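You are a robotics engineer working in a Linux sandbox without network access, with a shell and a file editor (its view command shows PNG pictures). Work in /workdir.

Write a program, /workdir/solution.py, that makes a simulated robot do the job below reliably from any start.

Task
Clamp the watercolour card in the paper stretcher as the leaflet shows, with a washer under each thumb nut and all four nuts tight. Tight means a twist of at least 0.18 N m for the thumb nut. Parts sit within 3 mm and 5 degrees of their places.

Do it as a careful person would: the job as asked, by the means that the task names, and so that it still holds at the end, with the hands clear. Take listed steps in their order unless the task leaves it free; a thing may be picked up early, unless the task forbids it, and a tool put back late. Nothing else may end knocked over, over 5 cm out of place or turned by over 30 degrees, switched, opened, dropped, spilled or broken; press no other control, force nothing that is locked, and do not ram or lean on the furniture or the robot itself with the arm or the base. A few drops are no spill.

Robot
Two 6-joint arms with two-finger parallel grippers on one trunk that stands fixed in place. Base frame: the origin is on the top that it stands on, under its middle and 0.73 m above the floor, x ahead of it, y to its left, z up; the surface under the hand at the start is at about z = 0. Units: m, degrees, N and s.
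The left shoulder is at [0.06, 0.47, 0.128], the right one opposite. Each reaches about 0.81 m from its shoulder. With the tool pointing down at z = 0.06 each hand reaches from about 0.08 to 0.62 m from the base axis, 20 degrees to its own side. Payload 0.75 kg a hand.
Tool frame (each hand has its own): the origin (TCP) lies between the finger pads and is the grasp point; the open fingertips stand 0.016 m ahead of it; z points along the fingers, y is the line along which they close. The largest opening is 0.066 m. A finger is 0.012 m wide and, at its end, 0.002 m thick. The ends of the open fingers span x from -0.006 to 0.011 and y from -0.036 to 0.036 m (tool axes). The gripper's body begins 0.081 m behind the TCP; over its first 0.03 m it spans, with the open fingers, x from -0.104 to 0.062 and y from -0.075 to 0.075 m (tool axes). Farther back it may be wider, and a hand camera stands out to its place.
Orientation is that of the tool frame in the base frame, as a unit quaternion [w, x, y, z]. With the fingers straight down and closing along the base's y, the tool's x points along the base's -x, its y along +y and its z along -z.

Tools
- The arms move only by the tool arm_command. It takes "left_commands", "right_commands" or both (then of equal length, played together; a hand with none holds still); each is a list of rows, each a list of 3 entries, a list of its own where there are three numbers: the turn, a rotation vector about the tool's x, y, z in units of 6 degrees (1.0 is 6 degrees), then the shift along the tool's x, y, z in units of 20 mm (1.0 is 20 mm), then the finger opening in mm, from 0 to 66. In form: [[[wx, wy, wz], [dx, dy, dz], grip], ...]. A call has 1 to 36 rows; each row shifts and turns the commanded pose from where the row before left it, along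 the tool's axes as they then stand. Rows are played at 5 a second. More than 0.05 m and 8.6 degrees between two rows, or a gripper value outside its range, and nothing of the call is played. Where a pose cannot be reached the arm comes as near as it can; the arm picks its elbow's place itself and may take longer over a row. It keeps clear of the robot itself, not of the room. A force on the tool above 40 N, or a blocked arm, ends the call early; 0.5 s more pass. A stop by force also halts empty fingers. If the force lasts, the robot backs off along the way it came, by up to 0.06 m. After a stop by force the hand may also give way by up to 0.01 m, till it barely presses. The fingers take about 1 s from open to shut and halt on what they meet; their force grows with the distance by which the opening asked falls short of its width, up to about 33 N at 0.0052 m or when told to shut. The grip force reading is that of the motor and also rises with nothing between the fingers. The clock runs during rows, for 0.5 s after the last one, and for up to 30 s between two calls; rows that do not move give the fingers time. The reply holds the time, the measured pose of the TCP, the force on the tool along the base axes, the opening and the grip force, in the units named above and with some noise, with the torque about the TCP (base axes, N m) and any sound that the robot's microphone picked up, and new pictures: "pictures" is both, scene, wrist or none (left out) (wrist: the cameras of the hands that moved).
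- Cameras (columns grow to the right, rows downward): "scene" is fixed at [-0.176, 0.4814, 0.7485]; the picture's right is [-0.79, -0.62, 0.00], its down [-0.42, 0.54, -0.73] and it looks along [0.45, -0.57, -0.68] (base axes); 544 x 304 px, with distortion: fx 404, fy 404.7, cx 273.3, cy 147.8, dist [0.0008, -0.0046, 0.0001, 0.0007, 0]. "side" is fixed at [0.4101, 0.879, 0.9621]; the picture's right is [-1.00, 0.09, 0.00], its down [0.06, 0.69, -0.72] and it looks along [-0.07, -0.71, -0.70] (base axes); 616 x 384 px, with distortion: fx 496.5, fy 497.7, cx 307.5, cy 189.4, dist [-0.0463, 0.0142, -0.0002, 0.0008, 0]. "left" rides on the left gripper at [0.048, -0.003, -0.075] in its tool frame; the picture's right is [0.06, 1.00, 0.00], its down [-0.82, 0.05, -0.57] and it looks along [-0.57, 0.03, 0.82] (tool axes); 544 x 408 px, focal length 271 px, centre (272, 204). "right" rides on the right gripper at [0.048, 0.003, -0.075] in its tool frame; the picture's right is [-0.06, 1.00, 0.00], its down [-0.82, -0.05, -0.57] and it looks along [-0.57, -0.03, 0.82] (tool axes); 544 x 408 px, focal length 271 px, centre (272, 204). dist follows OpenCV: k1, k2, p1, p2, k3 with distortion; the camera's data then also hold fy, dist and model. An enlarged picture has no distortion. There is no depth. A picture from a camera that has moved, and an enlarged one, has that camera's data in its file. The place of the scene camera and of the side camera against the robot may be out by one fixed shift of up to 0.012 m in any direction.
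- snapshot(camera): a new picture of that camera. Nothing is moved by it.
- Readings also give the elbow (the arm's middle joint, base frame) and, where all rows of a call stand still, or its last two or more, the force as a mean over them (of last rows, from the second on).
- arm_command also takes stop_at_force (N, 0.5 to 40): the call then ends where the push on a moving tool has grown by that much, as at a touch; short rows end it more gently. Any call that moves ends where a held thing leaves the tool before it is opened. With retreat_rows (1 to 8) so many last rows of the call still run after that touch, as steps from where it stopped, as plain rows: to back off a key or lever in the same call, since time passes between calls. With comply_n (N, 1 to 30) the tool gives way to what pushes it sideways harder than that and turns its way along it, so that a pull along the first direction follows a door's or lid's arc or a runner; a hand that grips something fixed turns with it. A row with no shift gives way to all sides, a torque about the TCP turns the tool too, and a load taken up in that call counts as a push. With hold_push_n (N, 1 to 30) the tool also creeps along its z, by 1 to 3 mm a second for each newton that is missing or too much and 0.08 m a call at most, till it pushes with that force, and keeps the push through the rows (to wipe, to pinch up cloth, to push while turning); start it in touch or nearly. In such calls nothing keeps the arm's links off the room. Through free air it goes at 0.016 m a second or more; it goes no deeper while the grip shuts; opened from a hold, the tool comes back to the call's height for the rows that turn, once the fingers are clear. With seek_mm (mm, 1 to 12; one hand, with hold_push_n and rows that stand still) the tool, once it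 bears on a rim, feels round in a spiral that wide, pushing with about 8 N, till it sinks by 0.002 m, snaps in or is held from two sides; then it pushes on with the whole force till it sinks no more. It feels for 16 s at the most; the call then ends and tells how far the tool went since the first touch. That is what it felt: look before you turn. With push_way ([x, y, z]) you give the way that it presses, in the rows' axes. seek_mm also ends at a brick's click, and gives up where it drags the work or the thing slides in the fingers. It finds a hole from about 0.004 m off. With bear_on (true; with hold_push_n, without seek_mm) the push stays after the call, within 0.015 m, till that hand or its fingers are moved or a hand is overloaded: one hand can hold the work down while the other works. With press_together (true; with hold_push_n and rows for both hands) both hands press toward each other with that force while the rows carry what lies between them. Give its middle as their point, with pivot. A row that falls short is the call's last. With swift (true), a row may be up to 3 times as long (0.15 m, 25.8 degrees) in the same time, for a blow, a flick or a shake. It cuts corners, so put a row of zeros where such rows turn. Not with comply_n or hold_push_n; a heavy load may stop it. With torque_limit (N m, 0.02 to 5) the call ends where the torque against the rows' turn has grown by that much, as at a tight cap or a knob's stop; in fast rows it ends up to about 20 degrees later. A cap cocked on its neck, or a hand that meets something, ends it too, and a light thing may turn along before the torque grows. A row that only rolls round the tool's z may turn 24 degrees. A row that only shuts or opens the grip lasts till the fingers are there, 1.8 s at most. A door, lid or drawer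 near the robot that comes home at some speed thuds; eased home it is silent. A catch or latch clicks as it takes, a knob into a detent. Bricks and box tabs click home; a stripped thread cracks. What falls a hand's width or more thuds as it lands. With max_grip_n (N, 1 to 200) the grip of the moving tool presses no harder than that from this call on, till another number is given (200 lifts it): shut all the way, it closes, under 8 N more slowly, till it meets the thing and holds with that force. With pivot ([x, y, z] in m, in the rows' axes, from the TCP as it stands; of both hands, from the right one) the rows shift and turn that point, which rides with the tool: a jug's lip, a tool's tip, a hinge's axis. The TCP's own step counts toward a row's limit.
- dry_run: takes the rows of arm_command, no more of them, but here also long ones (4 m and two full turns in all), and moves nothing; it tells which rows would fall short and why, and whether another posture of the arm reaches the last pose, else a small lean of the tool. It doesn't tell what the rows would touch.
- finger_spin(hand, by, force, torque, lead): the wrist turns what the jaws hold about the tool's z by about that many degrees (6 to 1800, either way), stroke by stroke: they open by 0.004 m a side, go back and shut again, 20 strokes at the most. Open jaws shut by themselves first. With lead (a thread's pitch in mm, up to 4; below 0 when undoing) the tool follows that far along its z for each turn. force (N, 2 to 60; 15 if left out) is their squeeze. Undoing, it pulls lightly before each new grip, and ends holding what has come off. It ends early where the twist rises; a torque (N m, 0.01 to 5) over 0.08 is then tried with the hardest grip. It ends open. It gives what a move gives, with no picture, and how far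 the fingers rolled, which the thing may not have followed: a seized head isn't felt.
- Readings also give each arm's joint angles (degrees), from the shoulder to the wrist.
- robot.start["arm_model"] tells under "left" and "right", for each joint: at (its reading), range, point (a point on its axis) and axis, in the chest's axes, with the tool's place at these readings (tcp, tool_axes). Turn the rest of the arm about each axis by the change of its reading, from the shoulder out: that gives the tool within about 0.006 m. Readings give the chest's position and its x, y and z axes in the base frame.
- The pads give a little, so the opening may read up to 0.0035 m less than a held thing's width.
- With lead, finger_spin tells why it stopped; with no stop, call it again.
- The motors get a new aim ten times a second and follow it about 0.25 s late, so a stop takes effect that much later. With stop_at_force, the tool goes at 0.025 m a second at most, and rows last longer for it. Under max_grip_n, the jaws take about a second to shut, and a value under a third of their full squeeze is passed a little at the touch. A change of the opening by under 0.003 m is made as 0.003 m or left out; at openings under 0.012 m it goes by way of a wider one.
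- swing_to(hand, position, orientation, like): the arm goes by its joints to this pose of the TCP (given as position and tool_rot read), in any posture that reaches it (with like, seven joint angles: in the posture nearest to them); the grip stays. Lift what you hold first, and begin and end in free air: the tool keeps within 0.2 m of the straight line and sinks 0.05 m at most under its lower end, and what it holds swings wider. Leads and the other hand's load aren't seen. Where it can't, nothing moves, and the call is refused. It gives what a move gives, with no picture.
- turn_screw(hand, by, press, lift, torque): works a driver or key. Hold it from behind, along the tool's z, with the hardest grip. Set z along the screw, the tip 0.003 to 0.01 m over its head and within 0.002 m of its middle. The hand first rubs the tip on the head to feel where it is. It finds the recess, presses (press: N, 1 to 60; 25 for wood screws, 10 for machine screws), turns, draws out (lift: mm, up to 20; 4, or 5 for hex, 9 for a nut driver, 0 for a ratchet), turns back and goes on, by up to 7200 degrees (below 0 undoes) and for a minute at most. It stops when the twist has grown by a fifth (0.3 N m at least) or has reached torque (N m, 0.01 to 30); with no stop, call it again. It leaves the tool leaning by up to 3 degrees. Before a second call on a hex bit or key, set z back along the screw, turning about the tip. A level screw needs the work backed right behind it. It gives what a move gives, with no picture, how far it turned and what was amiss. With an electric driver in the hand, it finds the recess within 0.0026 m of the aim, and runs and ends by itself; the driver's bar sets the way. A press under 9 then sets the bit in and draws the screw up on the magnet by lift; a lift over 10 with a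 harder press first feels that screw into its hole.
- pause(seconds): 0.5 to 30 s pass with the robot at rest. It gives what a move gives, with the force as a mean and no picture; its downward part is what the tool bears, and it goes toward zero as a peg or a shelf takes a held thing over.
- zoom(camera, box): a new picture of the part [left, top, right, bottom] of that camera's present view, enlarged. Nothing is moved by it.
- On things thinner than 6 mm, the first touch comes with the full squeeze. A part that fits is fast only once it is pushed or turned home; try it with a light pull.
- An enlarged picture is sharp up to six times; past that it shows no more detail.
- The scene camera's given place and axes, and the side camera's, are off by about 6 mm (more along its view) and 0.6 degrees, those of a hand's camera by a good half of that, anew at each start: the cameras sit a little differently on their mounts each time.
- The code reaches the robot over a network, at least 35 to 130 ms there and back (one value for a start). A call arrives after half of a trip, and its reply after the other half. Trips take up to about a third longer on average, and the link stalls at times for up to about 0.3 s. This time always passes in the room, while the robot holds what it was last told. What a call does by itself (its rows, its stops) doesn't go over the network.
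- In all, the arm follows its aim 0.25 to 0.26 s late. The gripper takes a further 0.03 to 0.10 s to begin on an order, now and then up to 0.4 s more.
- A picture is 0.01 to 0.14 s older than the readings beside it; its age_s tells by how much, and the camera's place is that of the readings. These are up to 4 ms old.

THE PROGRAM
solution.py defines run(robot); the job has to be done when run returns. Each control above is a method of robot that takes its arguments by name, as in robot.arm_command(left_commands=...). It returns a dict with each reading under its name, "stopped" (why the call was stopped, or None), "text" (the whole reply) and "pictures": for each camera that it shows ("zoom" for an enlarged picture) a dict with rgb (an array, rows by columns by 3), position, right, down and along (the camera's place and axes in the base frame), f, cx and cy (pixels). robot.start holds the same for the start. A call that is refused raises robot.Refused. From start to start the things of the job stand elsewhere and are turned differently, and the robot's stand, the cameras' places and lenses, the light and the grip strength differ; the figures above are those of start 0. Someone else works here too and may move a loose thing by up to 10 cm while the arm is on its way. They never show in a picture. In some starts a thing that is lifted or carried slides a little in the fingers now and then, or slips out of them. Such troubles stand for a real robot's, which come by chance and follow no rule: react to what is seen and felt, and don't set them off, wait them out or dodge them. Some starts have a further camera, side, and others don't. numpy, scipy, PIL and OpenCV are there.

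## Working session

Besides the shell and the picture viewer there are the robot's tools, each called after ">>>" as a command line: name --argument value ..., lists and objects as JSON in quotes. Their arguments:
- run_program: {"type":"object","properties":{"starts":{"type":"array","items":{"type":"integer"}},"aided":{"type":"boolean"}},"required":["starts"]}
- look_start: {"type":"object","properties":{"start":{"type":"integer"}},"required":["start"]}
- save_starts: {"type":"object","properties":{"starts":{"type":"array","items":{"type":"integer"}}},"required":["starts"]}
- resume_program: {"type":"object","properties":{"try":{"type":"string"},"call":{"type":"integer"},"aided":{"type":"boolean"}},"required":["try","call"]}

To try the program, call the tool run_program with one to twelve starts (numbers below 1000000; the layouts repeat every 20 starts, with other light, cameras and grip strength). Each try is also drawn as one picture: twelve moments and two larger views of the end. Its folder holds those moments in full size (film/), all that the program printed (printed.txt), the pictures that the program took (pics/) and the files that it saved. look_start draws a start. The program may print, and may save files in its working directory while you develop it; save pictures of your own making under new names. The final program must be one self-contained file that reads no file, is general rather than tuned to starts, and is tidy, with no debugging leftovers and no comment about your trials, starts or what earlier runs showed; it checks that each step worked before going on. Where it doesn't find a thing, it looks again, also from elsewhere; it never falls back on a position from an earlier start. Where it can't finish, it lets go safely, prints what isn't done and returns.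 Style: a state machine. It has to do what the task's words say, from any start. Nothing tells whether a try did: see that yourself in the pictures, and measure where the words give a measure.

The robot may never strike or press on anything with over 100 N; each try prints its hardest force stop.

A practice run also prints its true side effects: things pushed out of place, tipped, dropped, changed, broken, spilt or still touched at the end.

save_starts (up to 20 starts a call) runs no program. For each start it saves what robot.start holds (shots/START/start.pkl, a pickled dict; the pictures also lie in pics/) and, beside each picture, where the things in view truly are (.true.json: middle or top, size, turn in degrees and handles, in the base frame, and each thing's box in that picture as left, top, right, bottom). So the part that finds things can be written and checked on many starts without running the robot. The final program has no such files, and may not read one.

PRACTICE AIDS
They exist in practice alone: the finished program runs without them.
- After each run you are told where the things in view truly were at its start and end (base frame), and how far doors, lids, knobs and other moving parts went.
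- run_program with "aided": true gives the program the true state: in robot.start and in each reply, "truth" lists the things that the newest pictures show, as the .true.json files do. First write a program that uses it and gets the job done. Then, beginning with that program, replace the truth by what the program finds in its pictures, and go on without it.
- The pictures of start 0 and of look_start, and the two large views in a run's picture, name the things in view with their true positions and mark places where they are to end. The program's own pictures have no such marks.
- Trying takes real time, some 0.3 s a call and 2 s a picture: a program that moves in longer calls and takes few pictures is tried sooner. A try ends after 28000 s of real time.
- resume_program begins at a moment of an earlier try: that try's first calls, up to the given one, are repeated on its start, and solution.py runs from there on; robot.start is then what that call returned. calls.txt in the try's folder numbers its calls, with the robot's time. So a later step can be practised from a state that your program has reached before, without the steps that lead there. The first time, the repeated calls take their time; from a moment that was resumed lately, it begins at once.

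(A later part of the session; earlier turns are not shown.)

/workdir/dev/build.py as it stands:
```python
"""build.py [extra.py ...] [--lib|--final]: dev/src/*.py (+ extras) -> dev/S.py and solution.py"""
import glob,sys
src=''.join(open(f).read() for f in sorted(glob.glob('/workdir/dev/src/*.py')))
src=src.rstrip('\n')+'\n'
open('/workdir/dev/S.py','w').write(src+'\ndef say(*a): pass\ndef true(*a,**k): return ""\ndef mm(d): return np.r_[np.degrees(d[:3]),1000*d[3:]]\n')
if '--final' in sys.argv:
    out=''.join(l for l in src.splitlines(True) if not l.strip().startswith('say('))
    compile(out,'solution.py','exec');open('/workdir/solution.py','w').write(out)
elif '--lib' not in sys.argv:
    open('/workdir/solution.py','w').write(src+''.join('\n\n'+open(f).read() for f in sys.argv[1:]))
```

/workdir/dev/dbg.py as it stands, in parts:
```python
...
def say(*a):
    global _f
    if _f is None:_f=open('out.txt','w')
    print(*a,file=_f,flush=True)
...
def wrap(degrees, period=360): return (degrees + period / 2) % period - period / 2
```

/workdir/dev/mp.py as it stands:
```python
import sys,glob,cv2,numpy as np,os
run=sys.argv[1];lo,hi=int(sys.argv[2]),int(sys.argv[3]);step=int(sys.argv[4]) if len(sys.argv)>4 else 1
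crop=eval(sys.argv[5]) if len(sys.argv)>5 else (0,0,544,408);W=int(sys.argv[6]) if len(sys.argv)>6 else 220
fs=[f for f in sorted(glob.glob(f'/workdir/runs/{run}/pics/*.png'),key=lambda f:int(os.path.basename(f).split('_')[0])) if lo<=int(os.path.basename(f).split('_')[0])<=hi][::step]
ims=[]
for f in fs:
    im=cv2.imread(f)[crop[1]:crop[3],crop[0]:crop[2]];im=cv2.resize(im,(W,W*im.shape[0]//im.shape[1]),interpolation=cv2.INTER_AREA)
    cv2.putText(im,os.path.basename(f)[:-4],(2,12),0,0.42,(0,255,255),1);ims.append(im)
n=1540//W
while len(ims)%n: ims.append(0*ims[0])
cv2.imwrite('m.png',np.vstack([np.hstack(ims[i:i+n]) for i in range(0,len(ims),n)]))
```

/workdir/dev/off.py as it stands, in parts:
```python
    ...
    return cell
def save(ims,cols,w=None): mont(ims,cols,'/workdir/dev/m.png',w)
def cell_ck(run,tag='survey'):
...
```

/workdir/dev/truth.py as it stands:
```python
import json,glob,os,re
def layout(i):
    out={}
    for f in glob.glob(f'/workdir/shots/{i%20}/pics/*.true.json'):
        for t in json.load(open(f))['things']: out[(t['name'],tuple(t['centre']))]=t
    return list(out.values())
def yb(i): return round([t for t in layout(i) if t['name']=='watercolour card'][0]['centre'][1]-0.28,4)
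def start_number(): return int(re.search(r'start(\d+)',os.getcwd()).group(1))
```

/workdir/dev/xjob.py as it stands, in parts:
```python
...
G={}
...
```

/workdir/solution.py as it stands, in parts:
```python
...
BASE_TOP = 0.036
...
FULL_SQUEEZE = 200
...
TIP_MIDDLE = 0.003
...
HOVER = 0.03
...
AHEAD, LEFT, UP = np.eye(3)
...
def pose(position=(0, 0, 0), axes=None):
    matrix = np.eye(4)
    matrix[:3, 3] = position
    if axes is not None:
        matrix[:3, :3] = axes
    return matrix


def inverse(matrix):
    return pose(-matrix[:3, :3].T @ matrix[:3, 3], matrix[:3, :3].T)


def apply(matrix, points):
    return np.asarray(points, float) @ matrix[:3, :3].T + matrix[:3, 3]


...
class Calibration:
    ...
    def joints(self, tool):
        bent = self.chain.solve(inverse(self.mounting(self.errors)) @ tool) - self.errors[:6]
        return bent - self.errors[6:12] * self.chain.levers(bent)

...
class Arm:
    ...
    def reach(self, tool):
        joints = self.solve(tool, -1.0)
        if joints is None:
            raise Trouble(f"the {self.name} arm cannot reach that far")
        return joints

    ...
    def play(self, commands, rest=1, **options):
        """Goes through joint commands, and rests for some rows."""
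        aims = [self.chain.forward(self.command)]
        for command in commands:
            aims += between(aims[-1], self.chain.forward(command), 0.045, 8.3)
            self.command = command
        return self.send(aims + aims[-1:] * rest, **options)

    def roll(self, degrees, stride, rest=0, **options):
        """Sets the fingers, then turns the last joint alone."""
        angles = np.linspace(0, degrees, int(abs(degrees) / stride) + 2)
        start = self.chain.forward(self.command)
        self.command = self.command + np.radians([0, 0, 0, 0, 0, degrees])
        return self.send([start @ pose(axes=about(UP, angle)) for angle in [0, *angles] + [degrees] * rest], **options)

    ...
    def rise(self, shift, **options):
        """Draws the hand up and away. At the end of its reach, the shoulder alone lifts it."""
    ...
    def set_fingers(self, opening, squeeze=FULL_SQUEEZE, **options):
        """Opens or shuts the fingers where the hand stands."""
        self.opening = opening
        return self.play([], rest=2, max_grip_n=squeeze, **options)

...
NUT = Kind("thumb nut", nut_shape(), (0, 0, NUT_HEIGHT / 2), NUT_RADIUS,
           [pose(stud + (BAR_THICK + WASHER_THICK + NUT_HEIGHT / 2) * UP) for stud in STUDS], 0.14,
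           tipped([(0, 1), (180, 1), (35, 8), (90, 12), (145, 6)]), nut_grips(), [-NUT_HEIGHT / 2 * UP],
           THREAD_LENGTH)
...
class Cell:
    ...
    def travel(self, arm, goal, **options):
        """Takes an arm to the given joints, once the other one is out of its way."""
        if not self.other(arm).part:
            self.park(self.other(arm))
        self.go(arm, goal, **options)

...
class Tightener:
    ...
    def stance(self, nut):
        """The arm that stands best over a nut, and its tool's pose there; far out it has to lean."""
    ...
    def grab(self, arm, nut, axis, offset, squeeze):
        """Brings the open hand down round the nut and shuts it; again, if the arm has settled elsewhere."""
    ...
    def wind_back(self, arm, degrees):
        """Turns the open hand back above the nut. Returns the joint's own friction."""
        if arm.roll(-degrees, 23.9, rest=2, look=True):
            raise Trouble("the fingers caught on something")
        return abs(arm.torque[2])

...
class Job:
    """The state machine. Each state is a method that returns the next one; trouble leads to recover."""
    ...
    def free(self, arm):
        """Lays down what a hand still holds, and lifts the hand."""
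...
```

>>> run_program --starts '[180,182,184,186,188,190,192,193,197,198]'

```text
start 180: the program ran to its end; ended at 1956 s after 933 calls; force stops 0; side effects: none; picture: runs/033_start180/film.png
truly, at the start (base frame, m): watercolour card middle [0.42, 0.222, 0.041], turned -90.0 degrees; long clamp bar middle [0.36, -0.243, 0.02], turned 0.0 degrees; short clamp bar middle [0.36, -0.363, 0.02], turned 0.0 degrees; long clamp bar middle [0.282, -0.285, 0.02], turned -179.0 degrees; short clamp bar middle [0.303, -0.471, 0.02], turned 139.0 degrees; washer middle [0.3, 0.307, 0.022], turned -90.0 degrees; washer middle [0.3, 0.25, 0.022], turned -90.0 degrees; washer middle [0.3, 0.193, 0.022], turned -90.0 degrees; washer middle [0.3, 0.136, 0.022], turned -90.0 degrees; thumb nut middle [0.185, -0.024, 0.008], turned -5.0 degrees; thumb nut middle [0.186, 0.149, 0.011], turned -155.0 degrees; thumb nut middle [0.202, -0.095, 0.02], turned 50.0 degrees; thumb nut middle [0.51, 0.069, 0.02], turned 65.0 degrees; stretcher base middle [0.36, -0.058, 0.041], turned -90.0 degrees; stretcher parts board middle [0.36, -0.058, 0.02], turned -90.0 degrees; brush handle middle [0.33, 0.417, 0.053], turned -90.0 degrees
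truly, at the end (base frame, m): watercolour card middle [0.358, -0.058, 0.035], turned -90.0 degrees; long clamp bar middle [0.276, -0.056, 0.044], turned 89.0 degrees; short clamp bar middle [0.358, -0.17, 0.044], turned -1.0 degrees; long clamp bar middle [0.441, -0.057, 0.044], turned -91.0 degrees; short clamp bar middle [0.359, 0.057, 0.044], turned 180.0 degrees; washer middle [0.439, -0.171, 0.054], turned -37.0 degrees; washer middle [0.274, -0.168, 0.054], turned -98.0 degrees; washer middle [0.441, 0.056, 0.054], turned -91.0 degrees; washer middle [0.278, 0.058, 0.054], turned -86.0 degrees; thumb nut middle [0.275, -0.168, 0.064], turned 11.0 degrees; thumb nut middle [0.278, 0.057, 0.064], turned -105.0 degrees; thumb nut middle [0.439, -0.171, 0.064], turned -22.0 degrees; thumb nut middle [0.442, 0.055, 0.064], turned 35.0 degrees; brush handle middle [0.33, 0.417, 0.053], turned -90.0 degrees; brush head middle [0.25, 0.417, 0.041], turned -90.0 degrees; water pot middle [0.33, 0.497, 0.036], turned -90.0 degrees
The card is clamped, and all four thumb nuts are tight.

start 182: the program ran to its end; ended at 2287 s after 1164 calls; force stops 0; side effects: none; picture: runs/033_start182/film.png
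truly, at the start (base frame, m): watercolour card middle [0.42, 0.222, 0.041], turned -90.0 degrees; long clamp bar middle [0.36, -0.243, 0.02], turned 0.0 degrees; short clamp bar middle [0.36, -0.363, 0.02], turned 0.0 degrees; long clamp bar middle [0.36, -0.303, 0.02], turned 0.0 degrees; short clamp bar middle [0.333, -0.484, 0.018], turned 108.0 degrees; washer middle [0.3, 0.307, 0.022], turned -90.0 degrees; washer middle [0.3, 0.25, 0.022], turned -90.0 degrees; washer middle [0.3, 0.193, 0.022], turned -90.0 degrees; washer middle [0.3, 0.136, 0.022], turned -90.0 degrees; thumb nut middle [0.435, 0.103, 0.02], turned -85.0 degrees; thumb nut middle [0.19, 0.3, 0.012], turned 138.0 degrees; thumb nut middle [0.18, 0.222, 0.008], turned -142.0 degrees; thumb nut middle [0.189, -0.082, 0.012], turned -118.0 degrees; stretcher base middle [0.36, -0.058, 0.041], turned -90.0 degrees; stretcher parts board middle [0.36, -0.058, 0.02], turned -90.0 degrees; stretcher leaflet middle [0.647, -0.074, 0.133], turned -91.0 degrees
truly, at the end (base frame, m): watercolour card middle [0.359, -0.059, 0.035], turned -91.0 degrees; long clamp bar middle [0.276, -0.059, 0.044], turned 89.0 degrees; short clamp bar middle [0.357, -0.173, 0.044], turned -1.0 degrees; long clamp bar middle [0.442, -0.061, 0.044], turned 89.0 degrees; short clamp bar middle [0.36, 0.053, 0.044], turned 179.0 degrees; washer middle [0.275, -0.171, 0.054], turned 83.0 degrees; washer middle [0.439, -0.173, 0.054], turned -128.0 degrees; washer middle [0.442, 0.052, 0.054], turned -91.0 degrees; washer middle [0.278, 0.055, 0.054], turned -86.0 degrees; thumb nut middle [0.439, -0.174, 0.064], turned -167.0 degrees; thumb nut middle [0.442, 0.052, 0.064], turned 31.0 degrees; thumb nut middle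 [0.278, 0.055, 0.064], turned 151.0 degrees; thumb nut middle [0.275, -0.171, 0.064], turned -92.0 degrees; brush handle middle [0.33, 0.417, 0.053], turned -90.0 degrees; brush head middle [0.25, 0.417, 0.041], turned -90.0 degrees; water pot middle [0.33, 0.497, 0.036], turned -90.0 degrees
The card is clamped, and all four thumb nuts are tight.

start 184: the program ran to its end; ended at 2067 s after 945 calls; force stops 0; side effects: none; picture: runs/033_start184/film.png
truly, at the start (base frame, m): watercolour card middle [0.42, 0.122, 0.041], turned -90.0 degrees; long clamp bar middle [0.341, -0.351, 0.02], turned -170.0 degrees; short clamp bar middle [0.443, -0.464, 0.02], turned 170.0 degrees; long clamp bar middle [0.207, -0.158, 0.02], turned -97.0 degrees; short clamp bar middle [0.283, -0.559, 0.02], turned 93.0 degrees; washer middle [0.3, 0.207, 0.022], turned -90.0 degrees; washer middle [0.3, 0.15, 0.022], turned -90.0 degrees; washer middle [0.3, 0.093, 0.022], turned -90.0 degrees; washer middle [0.3, 0.036, 0.022], turned -90.0 degrees; thumb nut middle [0.169, 0.166, 0.008], turned -8.0 degrees; thumb nut middle [0.145, 0.122, 0.008], turned -102.0 degrees; thumb nut middle [0.508, -0.12, 0.02], turned -125.0 degrees; thumb nut middle [0.503, -0.047, 0.02], turned -82.0 degrees; brush handle middle [0.33, 0.317, 0.053], turned -90.0 degrees; brush head middle [0.25, 0.317, 0.041], turned -90.0 degrees; stretcher base middle [0.36, -0.158, 0.041], turned -90.0 degrees
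truly, at the end (base frame, m): watercolour card middle [0.359, -0.158, 0.035], turned -89.0 degrees; long clamp bar middle [0.441, -0.159, 0.044], turned -90.0 degrees; short clamp bar middle [0.359, -0.272, 0.044], turned 180.0 degrees; long clamp bar middle [0.275, -0.159, 0.044], turned -90.0 degrees; short clamp bar middle [0.358, -0.046, 0.044], turned 180.0 degrees; washer middle [0.44, -0.273, 0.054], turned -173.0 degrees; washer middle [0.276, -0.272, 0.054], turned -114.0 degrees; washer middle [0.441, -0.046, 0.054], turned -117.0 degrees; washer middle [0.276, -0.047, 0.054], turned -94.0 degrees; thumb nut middle [0.44, -0.046, 0.064], turned 98.0 degrees; thumb nut middle [0.276, -0.272, 0.064], turned -61.0 degrees; thumb nut middle [0.44, -0.272, 0.064], turned 158.0 degrees; thumb nut middle [0.276, -0.046, 0.064], turned 1.0 degrees; water pot middle [0.33, 0.397, 0.036], turned -90.0 degrees; brush handle middle [0.33, 0.317, 0.053], turned -90.0 degrees; brush head middle [0.25, 0.317, 0.041], turned -90.0 degrees
The card is clamped, and all four thumb nuts are tight.

start 186: the program ran to its end; ended at 1836 s after 884 calls; force stops 0; side effects: none; picture: runs/033_start186/film.png
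truly, at the start (base frame, m): watercolour card middle [0.42, 0.222, 0.041], turned -90.0 degrees; long clamp bar middle [0.36, -0.243, 0.02], turned 0.0 degrees; short clamp bar middle [0.303, -0.356, 0.02], turned 6.0 degrees; long clamp bar middle [0.31, -0.295, 0.02], turned -177.0 degrees; short clamp bar middle [0.382, -0.466, 0.02], turned -161.0 degrees; washer middle [0.3, 0.307, 0.022], turned -90.0 degrees; washer middle [0.3, 0.25, 0.022], turned -90.0 degrees; washer middle [0.3, 0.193, 0.022], turned -90.0 degrees; washer middle [0.3, 0.136, 0.022], turned -90.0 degrees; thumb nut middle [0.141, 0.158, 0.008], turned 87.0 degrees; thumb nut middle [0.513, 0.103, 0.02], turned -143.0 degrees; thumb nut middle [0.176, 0.241, 0.008], turned 35.0 degrees; thumb nut middle [0.208, -0.076, 0.02], turned 141.0 degrees; stretcher base middle [0.36, -0.058, 0.041], turned -90.0 degrees; stretcher parts board middle [0.36, -0.058, 0.02], turned -90.0 degrees; brush handle middle [0.33, 0.417, 0.053], turned -90.0 degrees
truly, at the end (base frame, m): watercolour card middle [0.358, -0.059, 0.035], turned -91.0 degrees; long clamp bar middle [0.278, -0.057, 0.044], turned 89.0 degrees; short clamp bar middle [0.358, -0.173, 0.044], turned -1.0 degrees; long clamp bar middle [0.441, -0.061, 0.044], turned -91.0 degrees; short clamp bar middle [0.361, 0.054, 0.044], turned -1.0 degrees; washer middle [0.439, -0.174, 0.054], turned -158.0 degrees; washer middle [0.275, -0.172, 0.054], turned -98.0 degrees; washer middle [0.443, 0.053, 0.054], turned -91.0 degrees; washer middle [0.279, 0.055, 0.054], turned -87.0 degrees; thumb nut middle [0.278, 0.055, 0.064], turned 3.0 degrees; thumb nut middle [0.442, 0.053, 0.064], turned 126.0 degrees; thumb nut middle [0.439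, -0.173, 0.064], turned -12.0 degrees; thumb nut middle [0.275, -0.171, 0.064], turned 82.0 degrees; brush handle middle [0.33, 0.417, 0.053], turned -90.0 degrees; brush head middle [0.25, 0.417, 0.041], turned -90.0 degrees; water pot middle [0.33, 0.497, 0.036], turned -90.0 degrees
The card is clamped, and all four thumb nuts are tight.

start 188: the program ran to its end; ended at 1882 s after 908 calls; force stops 0; side effects: none; picture: runs/033_start188/film.png
truly, at the start (base frame, m): watercolour card middle [0.42, 0.222, 0.041], turned -90.0 degrees; long clamp bar middle [0.272, -0.231, 0.02], turned 173.0 degrees; short clamp bar middle [0.36, -0.363, 0.02], turned 0.0 degrees; long clamp bar middle [0.36, -0.303, 0.02], turned 0.0 degrees; short clamp bar middle [0.345, -0.45, 0.02], turned 10.0 degrees; washer middle [0.3, 0.307, 0.022], turned -90.0 degrees; washer middle [0.3, 0.25, 0.022], turned -90.0 degrees; washer middle [0.3, 0.193, 0.022], turned -90.0 degrees; washer middle [0.3, 0.136, 0.022], turned -90.0 degrees; thumb nut middle [0.172, 0.086, 0.008], turned -28.0 degrees; thumb nut middle [0.253, 0.191, 0.02], turned -29.0 degrees; thumb nut middle [0.159, 0.255, 0.008], turned 150.0 degrees; thumb nut middle [0.16, 0.204, 0.008], turned 121.0 degrees; stretcher base middle [0.36, -0.058, 0.041], turned -90.0 degrees; stretcher parts board middle [0.36, -0.058, 0.02], turned -90.0 degrees; brush handle middle [0.33, 0.417, 0.053], turned -90.0 degrees
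truly, at the end (base frame, m): watercolour card middle [0.358, -0.059, 0.035], turned -90.0 degrees; long clamp bar middle [0.276, -0.06, 0.044], turned -90.0 degrees; short clamp bar middle [0.358, -0.173, 0.044], turned 0.0 degrees; long clamp bar middle [0.441, -0.059, 0.044], turned 90.0 degrees; short clamp bar middle [0.359, 0.054, 0.044], turned -180.0 degrees; washer middle [0.44, -0.172, 0.054], turned -140.0 degrees; washer middle [0.276, -0.173, 0.054], turned -102.0 degrees; washer middle [0.441, 0.053, 0.054], turned -91.0 degrees; washer middle [0.277, 0.054, 0.054], turned -85.0 degrees; thumb nut middle [0.276, 0.054, 0.064], turned -57.0 degrees; thumb nut middle [0.44, 0.054, 0.064], turned -50.0 degrees; thumb nut middle [0.44, -0.172, 0.064], turned -1.0 degrees; thumb nut middle [0.276, -0.172, 0.064], turned 92.0 degrees; brush handle middle [0.33, 0.417, 0.053], turned -90.0 degrees; brush head middle [0.25, 0.417, 0.041], turned -90.0 degrees; water pot middle [0.33, 0.497, 0.036], turned -90.0 degrees
The card is clamped, and all four thumb nuts are tight.

start 190: the program ran to its end; ended at 1978 s after 872 calls; force stops 0; side effects: none; picture: runs/033_start190/film.png
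truly, at the start (base frame, m): watercolour card middle [0.42, 0.222, 0.041], turned -90.0 degrees; long clamp bar middle [0.36, -0.243, 0.02], turned 0.0 degrees; short clamp bar middle [0.425, -0.363, 0.02], turned -4.0 degrees; long clamp bar middle [0.36, -0.303, 0.02], turned 0.0 degrees; short clamp bar middle [0.414, -0.501, 0.008], turned -180.0 degrees; washer middle [0.3, 0.307, 0.022], turned -90.0 degrees; washer middle [0.3, 0.25, 0.022], turned -90.0 degrees; washer middle [0.3, 0.193, 0.022], turned -90.0 degrees; washer middle [0.3, 0.136, 0.022], turned -90.0 degrees; thumb nut middle [0.172, 0.053, 0.008], turned -5.0 degrees; thumb nut middle [0.183, 0.119, 0.012], turned 89.0 degrees; thumb nut middle [0.144, 0.133, 0.008], turned 176.0 degrees; thumb nut middle [0.262, 0.175, 0.02], turned -176.0 degrees; stretcher base middle [0.36, -0.058, 0.041], turned -90.0 degrees; stretcher parts board middle [0.36, -0.058, 0.02], turned -90.0 degrees; stretcher leaflet middle [0.637, -0.073, 0.133], turned -89.0 degrees
truly, at the end (base frame, m): watercolour card middle [0.359, -0.059, 0.035], turned -89.0 degrees; long clamp bar middle [0.277, -0.058, 0.044], turned 90.0 degrees; short clamp bar middle [0.359, -0.173, 0.044], turned 0.0 degrees; long clamp bar middle [0.442, -0.06, 0.044], turned 90.0 degrees; short clamp bar middle [0.36, 0.054, 0.044], turned -1.0 degrees; washer middle [0.277, 0.054, 0.054], turned -86.0 degrees; thumb nut middle [0.277, 0.055, 0.064], turned -129.0 degrees; thumb nut middle [0.441, 0.054, 0.064], turned 1.0 degrees; thumb nut middle [0.44, -0.172, 0.064], turned -152.0 degrees; thumb nut middle [0.276, -0.171, 0.064], turned 42.0 degrees; brush handle middle [0.33, 0.417, 0.053], turned -90.0 degrees; brush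 head middle [0.25, 0.417, 0.041], turned -90.0 degrees; water pot middle [0.33, 0.497, 0.036], turned -90.0 degrees; water pot lid middle [0.25, 0.497, 0.018], turned -90.0 degrees; pan carrier middle [0.405, 0.517, 0.018], turned -90.0 degrees; blotting block middle [0.25, 0.577, 0.023], turned -90.0 degrees
The card is clamped, and all four thumb nuts are tight.

start 192: the program ran to its end; ended at 1957 s after 869 calls; force stops 0; side effects: none; picture: runs/033_start192/film.png
truly, at the start (base frame, m): watercolour card middle [0.42, 0.272, 0.041], turned -90.0 degrees; long clamp bar middle [0.36, -0.193, 0.02], turned 0.0 degrees; short clamp bar middle [0.36, -0.313, 0.02], turned 0.0 degrees; long clamp bar middle [0.36, -0.253, 0.02], turned 0.0 degrees; short clamp bar middle [0.307, -0.428, 0.018], turned 58.0 degrees; washer middle [0.3, 0.357, 0.022], turned -90.0 degrees; washer middle [0.3, 0.3, 0.022], turned -90.0 degrees; washer middle [0.3, 0.243, 0.022], turned -90.0 degrees; washer middle [0.3, 0.186, 0.022], turned -90.0 degrees; thumb nut middle [0.24, 0.316, 0.02], turned -74.0 degrees; thumb nut middle [0.178, 0.072, 0.008], turned 30.0 degrees; thumb nut middle [0.147, 0.351, 0.008], turned 162.0 degrees; thumb nut middle [0.513, 0.274, 0.02], turned -2.0 degrees; stretcher base middle [0.36, -0.008, 0.041], turned -90.0 degrees; stretcher parts board middle [0.36, -0.008, 0.02], turned -90.0 degrees; brush handle middle [0.33, 0.467, 0.053], turned -90.0 degrees
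truly, at the end (base frame, m): watercolour card middle [0.358, -0.01, 0.035], turned -91.0 degrees; long clamp bar middle [0.276, -0.008, 0.044], turned 90.0 degrees; short clamp bar middle [0.359, -0.122, 0.044], turned -1.0 degrees; long clamp bar middle [0.442, -0.01, 0.044], turned 90.0 degrees; short clamp bar middle [0.36, 0.104, 0.044], turned 0.0 degrees; washer middle [0.441, -0.123, 0.054], turned 157.0 degrees; washer middle [0.276, -0.121, 0.054], turned -152.0 degrees; washer middle [0.441, 0.103, 0.054], turned -91.0 degrees; washer middle [0.278, 0.104, 0.054], turned -106.0 degrees; thumb nut middle [0.44, -0.123, 0.064], turned 63.0 degrees; thumb nut middle [0.277, 0.104, 0.064], turned -81.0 degrees; thumb nut middle [0.276, -0.122, 0.064], turned -178.0 degrees; thumb nut middle [0.441, 0.103, 0.064], turned 113.0 degrees; brush handle middle [0.33, 0.467, 0.053], turned -90.0 degrees; brush head middle [0.25, 0.467, 0.041], turned -90.0 degrees; water pot middle [0.33, 0.547, 0.036], turned -90.0 degrees
The card is clamped, and all four thumb nuts are tight.

start 193: the program ran to its end; ended at 2036 s after 988 calls; force stops 0; side effects: none; picture: runs/033_start193/film.png
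truly, at the start (base frame, m): watercolour card middle [0.42, 0.222, 0.041], turned -90.0 degrees; long clamp bar middle [0.316, -0.257, 0.02], turned -179.0 degrees; short clamp bar middle [0.36, -0.363, 0.02], turned 0.0 degrees; long clamp bar middle [0.36, -0.303, 0.02], turned 0.0 degrees; short clamp bar middle [0.355, -0.464, 0.02], turned -6.0 degrees; washer middle [0.3, 0.307, 0.022], turned -90.0 degrees; washer middle [0.3, 0.25, 0.022], turned -90.0 degrees; washer middle [0.3, 0.193, 0.022], turned -90.0 degrees; washer middle [0.3, 0.136, 0.022], turned -90.0 degrees; thumb nut middle [0.175, 0.268, 0.008], turned 100.0 degrees; thumb nut middle [0.181, 0.311, 0.008], turned -16.0 degrees; thumb nut middle [0.154, 0.191, 0.008], turned 60.0 degrees; thumb nut middle [0.187, -0.102, 0.012], turned 100.0 degrees; stretcher base middle [0.36, -0.058, 0.041], turned -90.0 degrees; stretcher parts board middle [0.36, -0.058, 0.02], turned -90.0 degrees; brush handle middle [0.33, 0.417, 0.053], turned -90.0 degrees
truly, at the end (base frame, m): watercolour card middle [0.358, -0.058, 0.035], turned -90.0 degrees; long clamp bar middle [0.277, -0.057, 0.044], turned -91.0 degrees; short clamp bar middle [0.358, -0.171, 0.044], turned -1.0 degrees; long clamp bar middle [0.441, -0.059, 0.044], turned 89.0 degrees; short clamp bar middle [0.361, 0.056, 0.044], turned 179.0 degrees; washer middle [0.439, -0.173, 0.054], turned -112.0 degrees; washer middle [0.275, -0.17, 0.054], turned -54.0 degrees; washer middle [0.442, 0.054, 0.054], turned -91.0 degrees; washer middle [0.278, 0.058, 0.054], turned -106.0 degrees; thumb nut middle [0.442, 0.054, 0.064], turned 75.0 degrees; thumb nut middle [0.439, -0.172, 0.064], turned 38.0 degrees; thumb nut middle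 [0.278, 0.057, 0.064], turned -75.0 degrees; thumb nut middle [0.275, -0.169, 0.064], turned 120.0 degrees; brush handle middle [0.33, 0.417, 0.053], turned -90.0 degrees; brush head middle [0.25, 0.417, 0.041], turned -90.0 degrees; water pot middle [0.33, 0.497, 0.036], turned -90.0 degrees
The card is clamped, and all four thumb nuts are tight.

start 197: the program ran to its end; ended at 2072 s after 994 calls; force stops 0; side effects: none; picture: runs/033_start197/film.png
truly, at the start (base frame, m): watercolour card middle [0.42, 0.222, 0.041], turned -90.0 degrees; long clamp bar middle [0.36, -0.243, 0.02], turned 0.0 degrees; short clamp bar middle [0.287, -0.371, 0.02], turned 7.0 degrees; long clamp bar middle [0.36, -0.303, 0.02], turned 0.0 degrees; short clamp bar middle [0.412, -0.479, 0.017], turned -16.0 degrees; washer middle [0.3, 0.307, 0.022], turned -90.0 degrees; washer middle [0.3, 0.25, 0.022], turned -90.0 degrees; washer middle [0.3, 0.193, 0.022], turned -90.0 degrees; washer middle [0.3, 0.136, 0.022], turned -90.0 degrees; thumb nut middle [0.214, 0.054, 0.02], turned -145.0 degrees; thumb nut middle [0.181, 0.191, 0.008], turned 106.0 degrees; thumb nut middle [0.21, -0.142, 0.02], turned -163.0 degrees; thumb nut middle [0.217, 0.111, 0.02], turned -99.0 degrees; stretcher base middle [0.36, -0.058, 0.041], turned -90.0 degrees; stretcher parts board middle [0.36, -0.058, 0.02], turned -90.0 degrees; stretcher leaflet middle [0.649, -0.091, 0.133], turned -90.0 degrees
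truly, at the end (base frame, m): watercolour card middle [0.36, -0.06, 0.035], turned -92.0 degrees; long clamp bar middle [0.278, -0.057, 0.044], turned 89.0 degrees; short clamp bar middle [0.359, -0.172, 0.044], turned -1.0 degrees; long clamp bar middle [0.442, -0.06, 0.044], turned 89.0 degrees; short clamp bar middle [0.362, 0.054, 0.044], turned -1.0 degrees; washer middle [0.44, -0.174, 0.054], turned -127.0 degrees; washer middle [0.276, -0.171, 0.054], turned -139.0 degrees; washer middle [0.443, 0.053, 0.054], turned -90.0 degrees; washer middle [0.279, 0.054, 0.054], turned -83.0 degrees; thumb nut middle [0.44, -0.173, 0.064], turned -95.0 degrees; thumb nut middle [0.443, 0.053, 0.064], turned -156.0 degrees; thumb nut middle [0.276, -0.171, 0.064], turned 154.0 degrees; thumb nut middle [0.279, 0.055, 0.064], turned 161.0 degrees; brush handle middle [0.33, 0.417, 0.053], turned -90.0 degrees; brush head middle [0.25, 0.417, 0.041], turned -90.0 degrees; water pot middle [0.33, 0.497, 0.036], turned -90.0 degrees
The card is clamped, and all four thumb nuts are tight.

start 198: the program ran to its end; ended at 1896 s after 909 calls; force stops 0; side effects: none; picture: runs/033_start198/film.png
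truly, at the start (base frame, m): watercolour card middle [0.42, 0.222, 0.041], turned -90.0 degrees; long clamp bar middle [0.36, -0.243, 0.02], turned 0.0 degrees; short clamp bar middle [0.312, -0.366, 0.02], turned 176.0 degrees; long clamp bar middle [0.36, -0.303, 0.02], turned 0.0 degrees; short clamp bar middle [0.355, -0.491, 0.015], turned 17.0 degrees; washer middle [0.3, 0.307, 0.022], turned -90.0 degrees; washer middle [0.3, 0.25, 0.022], turned -90.0 degrees; washer middle [0.3, 0.193, 0.022], turned -90.0 degrees; washer middle [0.3, 0.136, 0.022], turned -90.0 degrees; thumb nut middle [0.177, 0.333, 0.008], turned 17.0 degrees; thumb nut middle [0.176, 0.226, 0.008], turned 3.0 degrees; thumb nut middle [0.189, -0.049, 0.011], turned -173.0 degrees; thumb nut middle [0.226, 0.021, 0.02], turned -148.0 degrees; stretcher base middle [0.36, -0.058, 0.041], turned -90.0 degrees; stretcher parts board middle [0.36, -0.058, 0.02], turned -90.0 degrees; stretcher leaflet middle [0.633, -0.059, 0.133], turned -90.0 degrees
truly, at the end (base frame, m): watercolour card middle [0.359, -0.057, 0.035], turned -92.0 degrees; long clamp bar middle [0.276, -0.057, 0.044], turned 89.0 degrees; short clamp bar middle [0.357, -0.171, 0.044], turned 179.0 degrees; long clamp bar middle [0.442, -0.059, 0.044], turned 89.0 degrees; short clamp bar middle [0.362, 0.056, 0.044], turned 179.0 degrees; washer middle [0.438, -0.173, 0.054], turned -96.0 degrees; washer middle [0.274, -0.169, 0.054], turned -101.0 degrees; washer middle [0.443, 0.053, 0.054], turned -69.0 degrees; washer middle [0.279, 0.057, 0.054], turned -76.0 degrees; thumb nut middle [0.438, -0.173, 0.064], turned 44.0 degrees; thumb nut middle [0.443, 0.053, 0.064], turned 92.0 degrees; thumb nut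 middle [0.274, -0.169, 0.064], turned 132.0 degrees; thumb nut middle [0.279, 0.057, 0.064], turned 97.0 degrees; brush handle middle [0.33, 0.417, 0.053], turned -90.0 degrees; brush head middle [0.25, 0.417, 0.041], turned -90.0 degrees; water pot middle [0.33, 0.497, 0.036], turned -90.0 degrees
The card is clamped, and all four thumb nuts are tight.
```

```bash
cd /workdir; awk '{print $4}' dev/mem.log | sort -n | tail -1; for d in runs/033_*; do echo "$d: $(sed -E 's/^[0-9]+ [0-9.]+ s //' $d/calls.txt | cut -c1-70 | sed -E 's/[0-9.]+/N/g' | sort | uniq -c | sort -rn | tr -s ' ' | tr '\n' ';')"; done; ls runs/033_start190/film; python3 - <<'EOF'
import cv2,glob,numpy as np
ims=[]
for d in sorted(glob.glob('/workdir/runs/033_*')):
    f=sorted(glob.glob(d+'/film/*'))
    ims.append((d,f[-3:]))
print(ims[0])
EOF
```

```text
2203
runs/033_start180:  927 arm_command; 6 swing_to;
runs/033_start182:  1156 arm_command; 8 swing_to;
runs/033_start184:  939 arm_command; 6 swing_to;
runs/033_start186:  878 arm_command; 6 swing_to;
runs/033_start188:  902 arm_command; 6 swing_to;
runs/033_start190:  865 arm_command; 7 swing_to;
runs/033_start192:  863 arm_command; 6 swing_to;
runs/033_start193:  982 arm_command; 6 swing_to;
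runs/033_start197:  988 arm_command; 6 swing_to;
runs/033_start198:  903 arm_command; 6 swing_to;
00_0s.png
01_57s.png
02_109s.png
03_182s.png
04_293s.png
05_464s.png
06_712s.png
07_931s.png
08_1150s.png
09_1343s.png
10_1656s.png
11_1978s.png
('/workdir/runs/033_start180', ['/workdir/runs/033_start180/film/09_1416s.png', '/workdir/runs/033_start180/film/10_1663s.png', '/workdir/runs/033_start180/film/11_1956s.png'])
```

```bash
cd /workdir; python3 - <<'EOF'
import cv2,glob,numpy as np,os
ims=[]
for d in sorted(glob.glob('/workdir/runs/033_*')):
    fs=sorted(glob.glob(d+'/pics/*.png'),key=lambda f:int(os.path.basename(f).split('_')[0]))
    im=cv2.imread(sorted(glob.glob(d+'/film/*'))[-1])
    hsv=cv2.cvtColor(im,cv2.COLOR_BGR2HSV);m=((hsv[...,0]<8)|(hsv[...,0]>175))&(hsv[...,1]>150)&(hsv[...,2]>60)
    m[:,:im.shape[1]//4]=0
    ys,xs=np.nonzero(m);cx,cy=int((np.percentile(xs,5)+np.percentile(xs,95))/2),int((np.percentile(ys,5)+np.percentile(ys,95))/2)
    r=im.shape[1]//7
    c=cv2.getRectSubPix(im,(2*r,int(1.5*r)),(cx,cy));c=cv2.resize(c,(380,285),interpolation=cv2.INTER_CUBIC)
    cv2.putText(c,d[-3:],(4,16),0,.6,(0,255,255),2);ims.append(c)
while len(ims)%4: ims.append(0*ims[0])
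cv2.imwrite('dev/m.png',np.vstack([np.hstack(ims[i:i+4]) for i in range(0,len(ims),4)]))
print(im.shape)
EOF
cat runs/033_start182/printed.txt; grep -n swing_to runs/033_start182/calls.txt runs/033_start190/calls.txt runs/033_start180/calls.txt | cut -d/ -f2- | tr '\n' ';'; cat runs/033_start182/pics/$(ls runs/033_start182/pics | grep json | sort -n | tail -1) | head -30
```

```text
(400, 640, 3)
The card is clamped, and all four thumb nuts are tight.
033_start182/calls.txt:1:1 1.6 s swing_to;033_start182/calls.txt:3:3 5.5 s swing_to;033_start182/calls.txt:560:560 1079.5 s swing_to;033_start182/calls.txt:572:572 1117.0 s swing_to;033_start182/calls.txt:701:701 1360.2 s swing_to;033_start182/calls.txt:872:872 1669.6 s swing_to;033_start182/calls.txt:1019:1019 1969.0 s swing_to;033_start182/calls.txt:1150:1150 2262.4 s swing_to;033_start190/calls.txt:1:1 1.7 s swing_to;033_start190/calls.txt:3:3 5.7 s swing_to;033_start190/calls.txt:427:427 1031.8 s swing_to;033_start190/calls.txt:583:583 1340.8 s swing_to;033_start190/calls.txt:608:608 1392.9 s swing_to;033_start190/calls.txt:713:713 1631.2 s swing_to;033_start190/calls.txt:856:856 1947.9 s swing_to;033_start180/calls.txt:1:1 1.7 s swing_to;033_start180/calls.txt:3:3 5.7 s swing_to;033_start180/calls.txt:544:544 1158.8 s swing_to;033_start180/calls.txt:654:654 1382.4 s swing_to;033_start180/calls.txt:795:795 1658.9 s swing_to;033_start180/calls.txt:918:918 1923.3 s swing_to;{"position": [0.2586, -0.09, 0.1854], "right": [-0.976, -0.199, -0.0879], "down": [-0.1799, 0.9655, -0.1881], "along": [0.1223, -0.1678, -0.9782], "f": 271.2, "cx": 272.0, "cy": 204.0, "age_s": 0.046}
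```

View /workdir/dev/m.png

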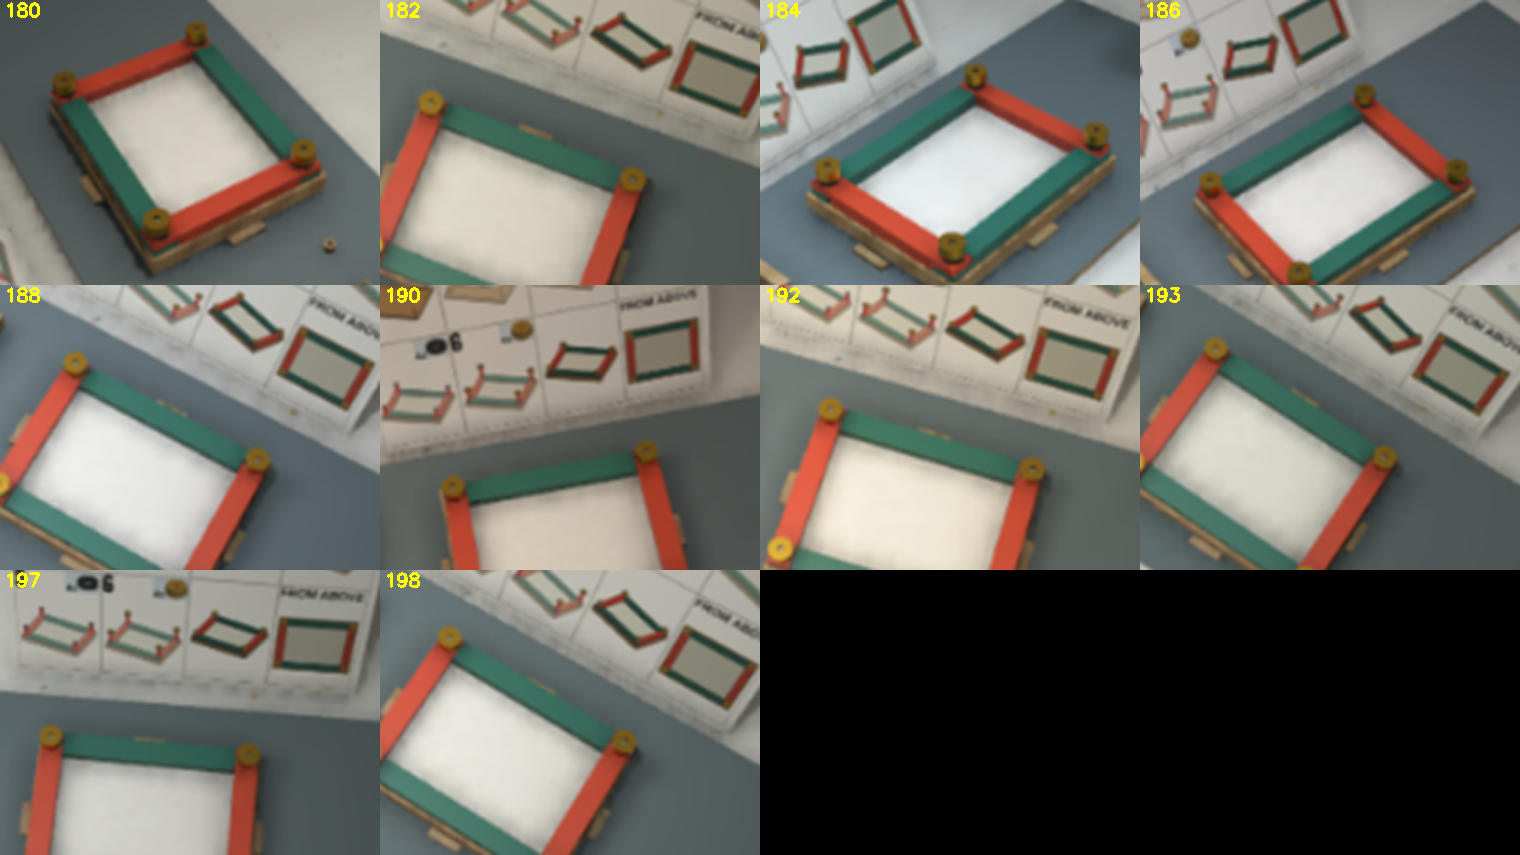

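```bash
cd /workdir/dev; python3 mp.py 033_start182 555 577 1 "(0,0,544,408)" 192; cp m.png m1.png; python3 mp.py 033_start190 422 434 1 "(0,0,544,408)" 192; cp m.png m2.png;  python3 mp.py 033_start190 578 612 2 "(0,0,544,408)" 192; python3 -c "
import cv2,numpy as np
a=[cv2.imread(f) for f in ('m1.png','m2.png','m.png')]
cv2.imwrite('m.png',np.vstack([a[0],np.full((8,a[0].shape[1],3),255,np.uint8),a[1],np.full((8,a[0].shape[1],3),255,np.uint8),a[2]]))"
```

```text
(no output)
```

View /workdir/dev/m.png

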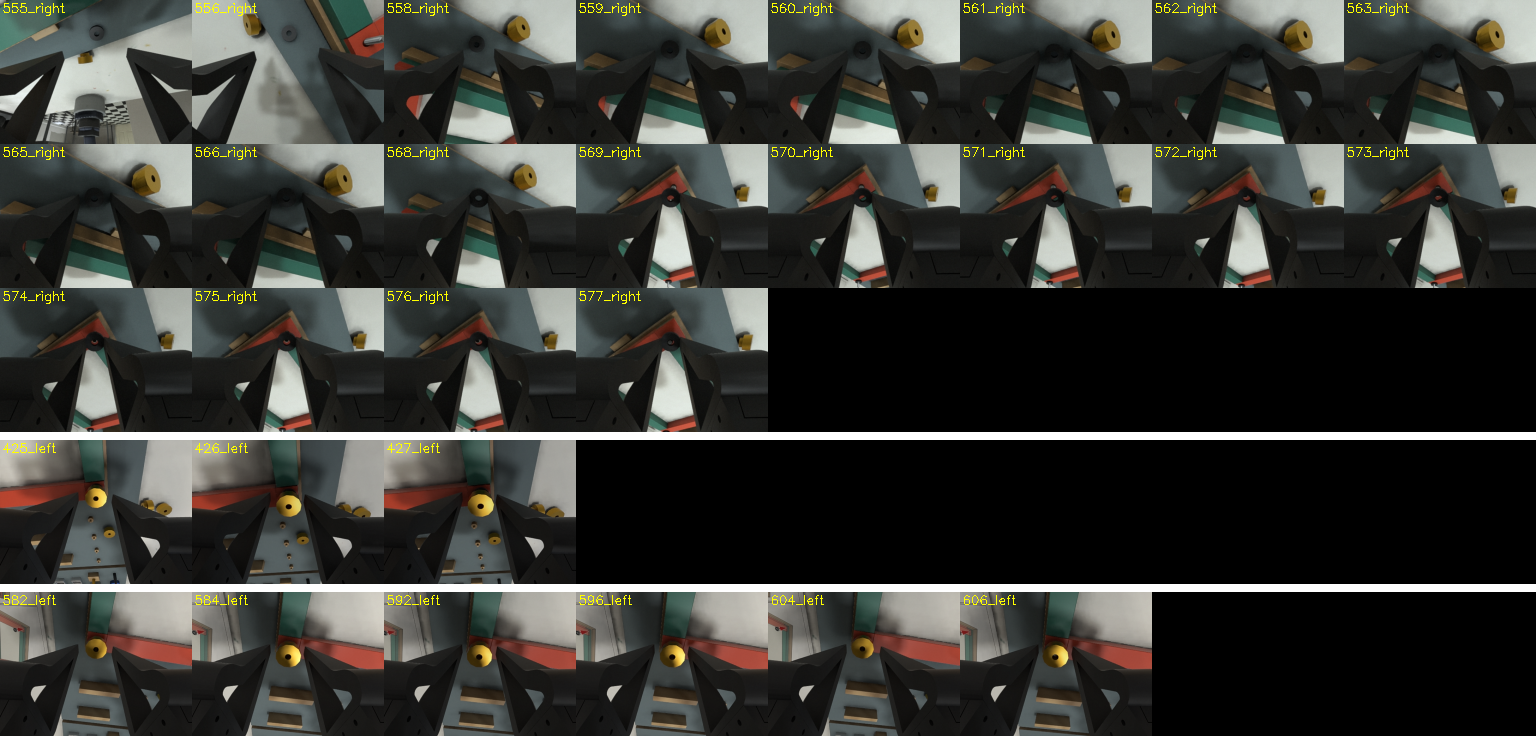

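```bash
cd /workdir; sed -n 552,576p runs/033_start182/calls.txt | tr '\n' ';' | sed 's/ s arm_command//g'; echo; ls runs/033_start182/pics | grep png | sort -n | tail -1; ls runs/033_start182/pics | grep png | sort -n | awk -F_ '$1>=578 && $1<=680{printf "%s ",$1}'; echo; ls runs/033_start190/pics | grep png | sort -n | tail -1
```

```text
552 1065.9;553 1070.8;554 1072.0;555 1073.0;556 1074.0;557 1075.2;558 1076.8;559 1078.7;560 1079.5 s swing_to;561 1080.7;562 1086.3;563 1091.6;564 1095.4;565 1101.1;566 1109.6;567 1110.8;568 1111.8;569 1112.8;570 1114.2;571 1116.3;572 1117.0 s swing_to;573 1118.2;574 1122.4;575 1128.2;576 1131.8;
1228_right.png
578 579 580 584 585 586 587 590 592 593 594 596 597 598 599 603 604 605 606 607 608 610 611 614 615 616 617 619 620 621 622 624 627 628 629 630 631 632 633 635 636 637 638 639 640 641 642 643 644 645 646 647 648 649 650 651 652 654 655 656 657 658 659 660 661 662 663 664 665 666 667 668 669 670 671 672 673 674 675 676 677 678 679 
935_right.png
```

```bash
cd /workdir/dev; python3 mp.py 033_start182 584 636 1 "(0,0,544,408)" 192
```

```text
(no output)
```

View /workdir/dev/m.png

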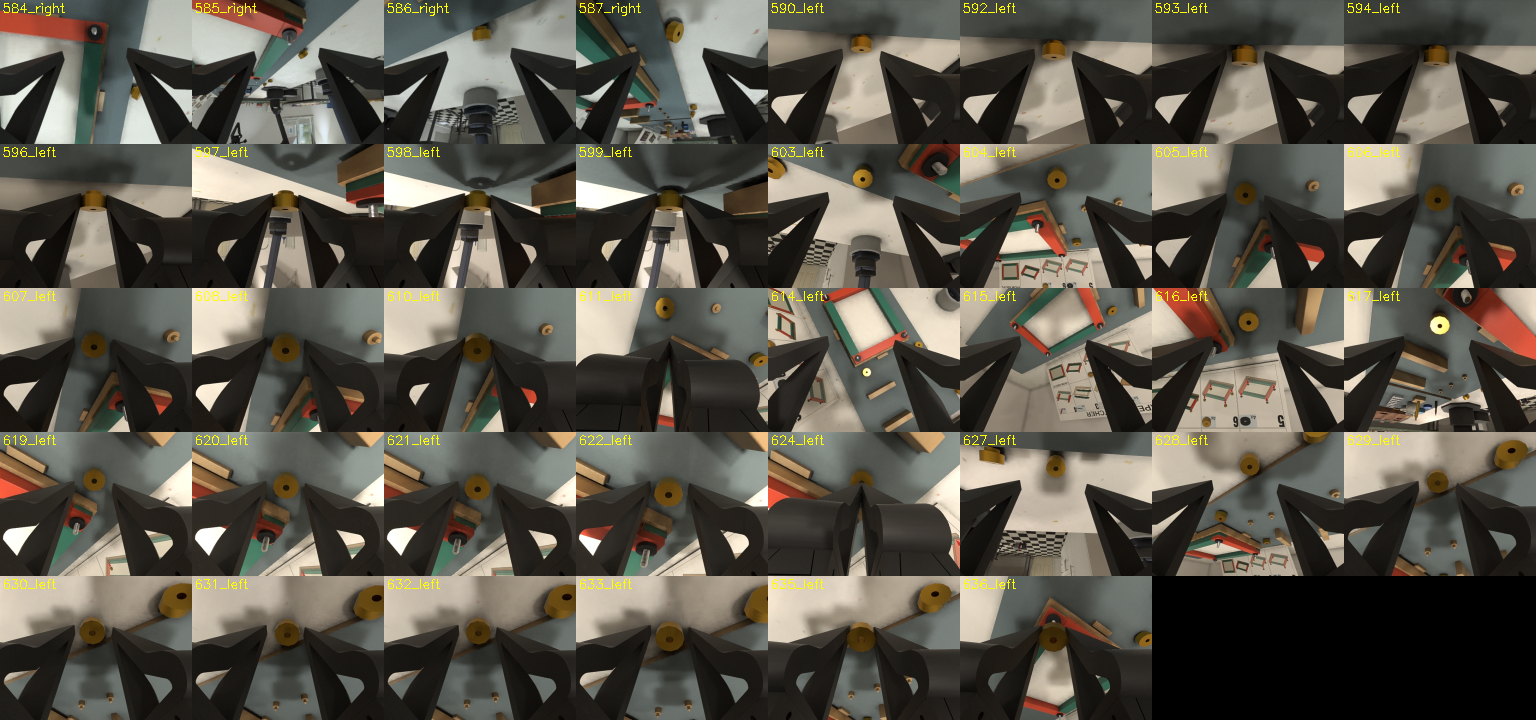

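```bash
cd /workdir/dev; cat x12.py; cat dbg.py | head -50; cat > x14.py <<'EOF'
def audit(job):
    cell,T=job.cell,job.tightener
    for nut in [p for p in cell.parts if p.kind is NUT and p.done]:
        try:
            arm,tool=T.stance(nut);arm.opening,axis=T.OPENING,tool[:3,2]
            cell.travel(arm,arm.reach(tool@pose(-HOVER*UP)),rest=0)
            arm.roll(60,12)
            friction=T.wind_back(arm,np.degrees(arm.joints[5]))
            W=G['base0']@inverse(pose([0.36,truth.yb(truth.start_number()),BASE_TOP]));q=apply(inverse(W),nut.place[:3,3])
            def yaw():
                ts=[t for t in arm.reply.get('truth') or [] if t['name']=='thumb nut' and np.linalg.norm(q-t['centre'])<0.01]
                return ts[0]['yaw'] if ts else np.nan
            T.grab(arm,nut,axis,TIP_MIDDLE,FULL_SQUEEZE);arm.play([],look=True)
            y0,out=yaw(),[]
            for step in range(12):
                stopped=arm.roll(3,3,rest=3,look=True);tw=arm.torque[2]-friction
                out.append('%.2f:%+.0f'%(tw,wrap(yaw()-y0,180)))
                if stopped or tw>0.3: break
            say('AUDIT',nut.seat,'friction %.2f gap %.1f'%(friction,1000*arm.gap),' '.join(out))
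            arm.set_fingers(T.OPENING);arm.rise(-HOVER*axis,rest=0)
        except Trouble as t:
            say('AUDIT trouble',t);job.free(arm)
_finish=Job.finish
def finish(job):
    say('FINISH',job.robot.n,job.robot.t)
    if all(p.done for p in job.cell.parts): audit(job)
    _finish(job)
Job.finish=finish
EOF
cd ..; python3 dev/build.py dev/xjob.py dev/x12.py dev/x14.py; tail -5 solution.py
```

```text
LIMIT[0]=3600
"""dev helpers used inside experiments"""
import pickle,sys,time,numpy as np,cv2
np.set_printoptions(precision=2,suppress=True,linewidth=220)
T0=time.time();LIMIT=[2700]
def watchdog():
    if time.time()-T0>LIMIT[0]: say('WATCHDOG');raise RuntimeError('watchdog')
class Log:
    """logs calls without the rgb arrays (they are in pics/)"""
    def __init__(s,robot,name='log.pkl'):
        s.r=robot;s.start=robot.start;s.Refused=robot.Refused;s.n=0;s.t=robot.start['time_s']
        s.f=open(name,'wb');pickle.dump(('start',{},dict(robot.start)),s.f);s.f.flush()
    def __getattr__(s,name):
        fn=getattr(s.r,name)
        def call(**k):
            watchdog();out=fn(**k);s.n+=1;s.t=out.get('time_s',s.t)
            o=dict(out)
            if o.get('pictures'): o['pictures']={c:{**{a:b for a,b in p.items() if a!='rgb'},'png':cv2.imencode('.png',np.asarray(p['rgb']),[cv2.IMWRITE_PNG_COMPRESSION,1])[1]} for c,p in o['pictures'].items()}
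            pickle.dump((name,k,o),s.f);s.f.flush()
            return out
        return call
_f=None
def say(*a):
    global _f
    if _f is None:_f=open('out.txt','w')
    print(*a,file=_f,flush=True)
def mm(d): return np.r_[np.degrees(d[:3]),1000*d[3:]]
def extra(o): return [l for l in o['text'].split('\n') if not l.startswith(('left_','right_','chest','time_s')) and 'joints allow' not in l]
def wrap(degrees, period=360): return (degrees + period / 2) % period - period / 2
def finish(job):
    say('FINISH',job.robot.n,job.robot.t)
    if all(p.done for p in job.cell.parts): audit(job)
    _finish(job)
Job.finish=finish
```

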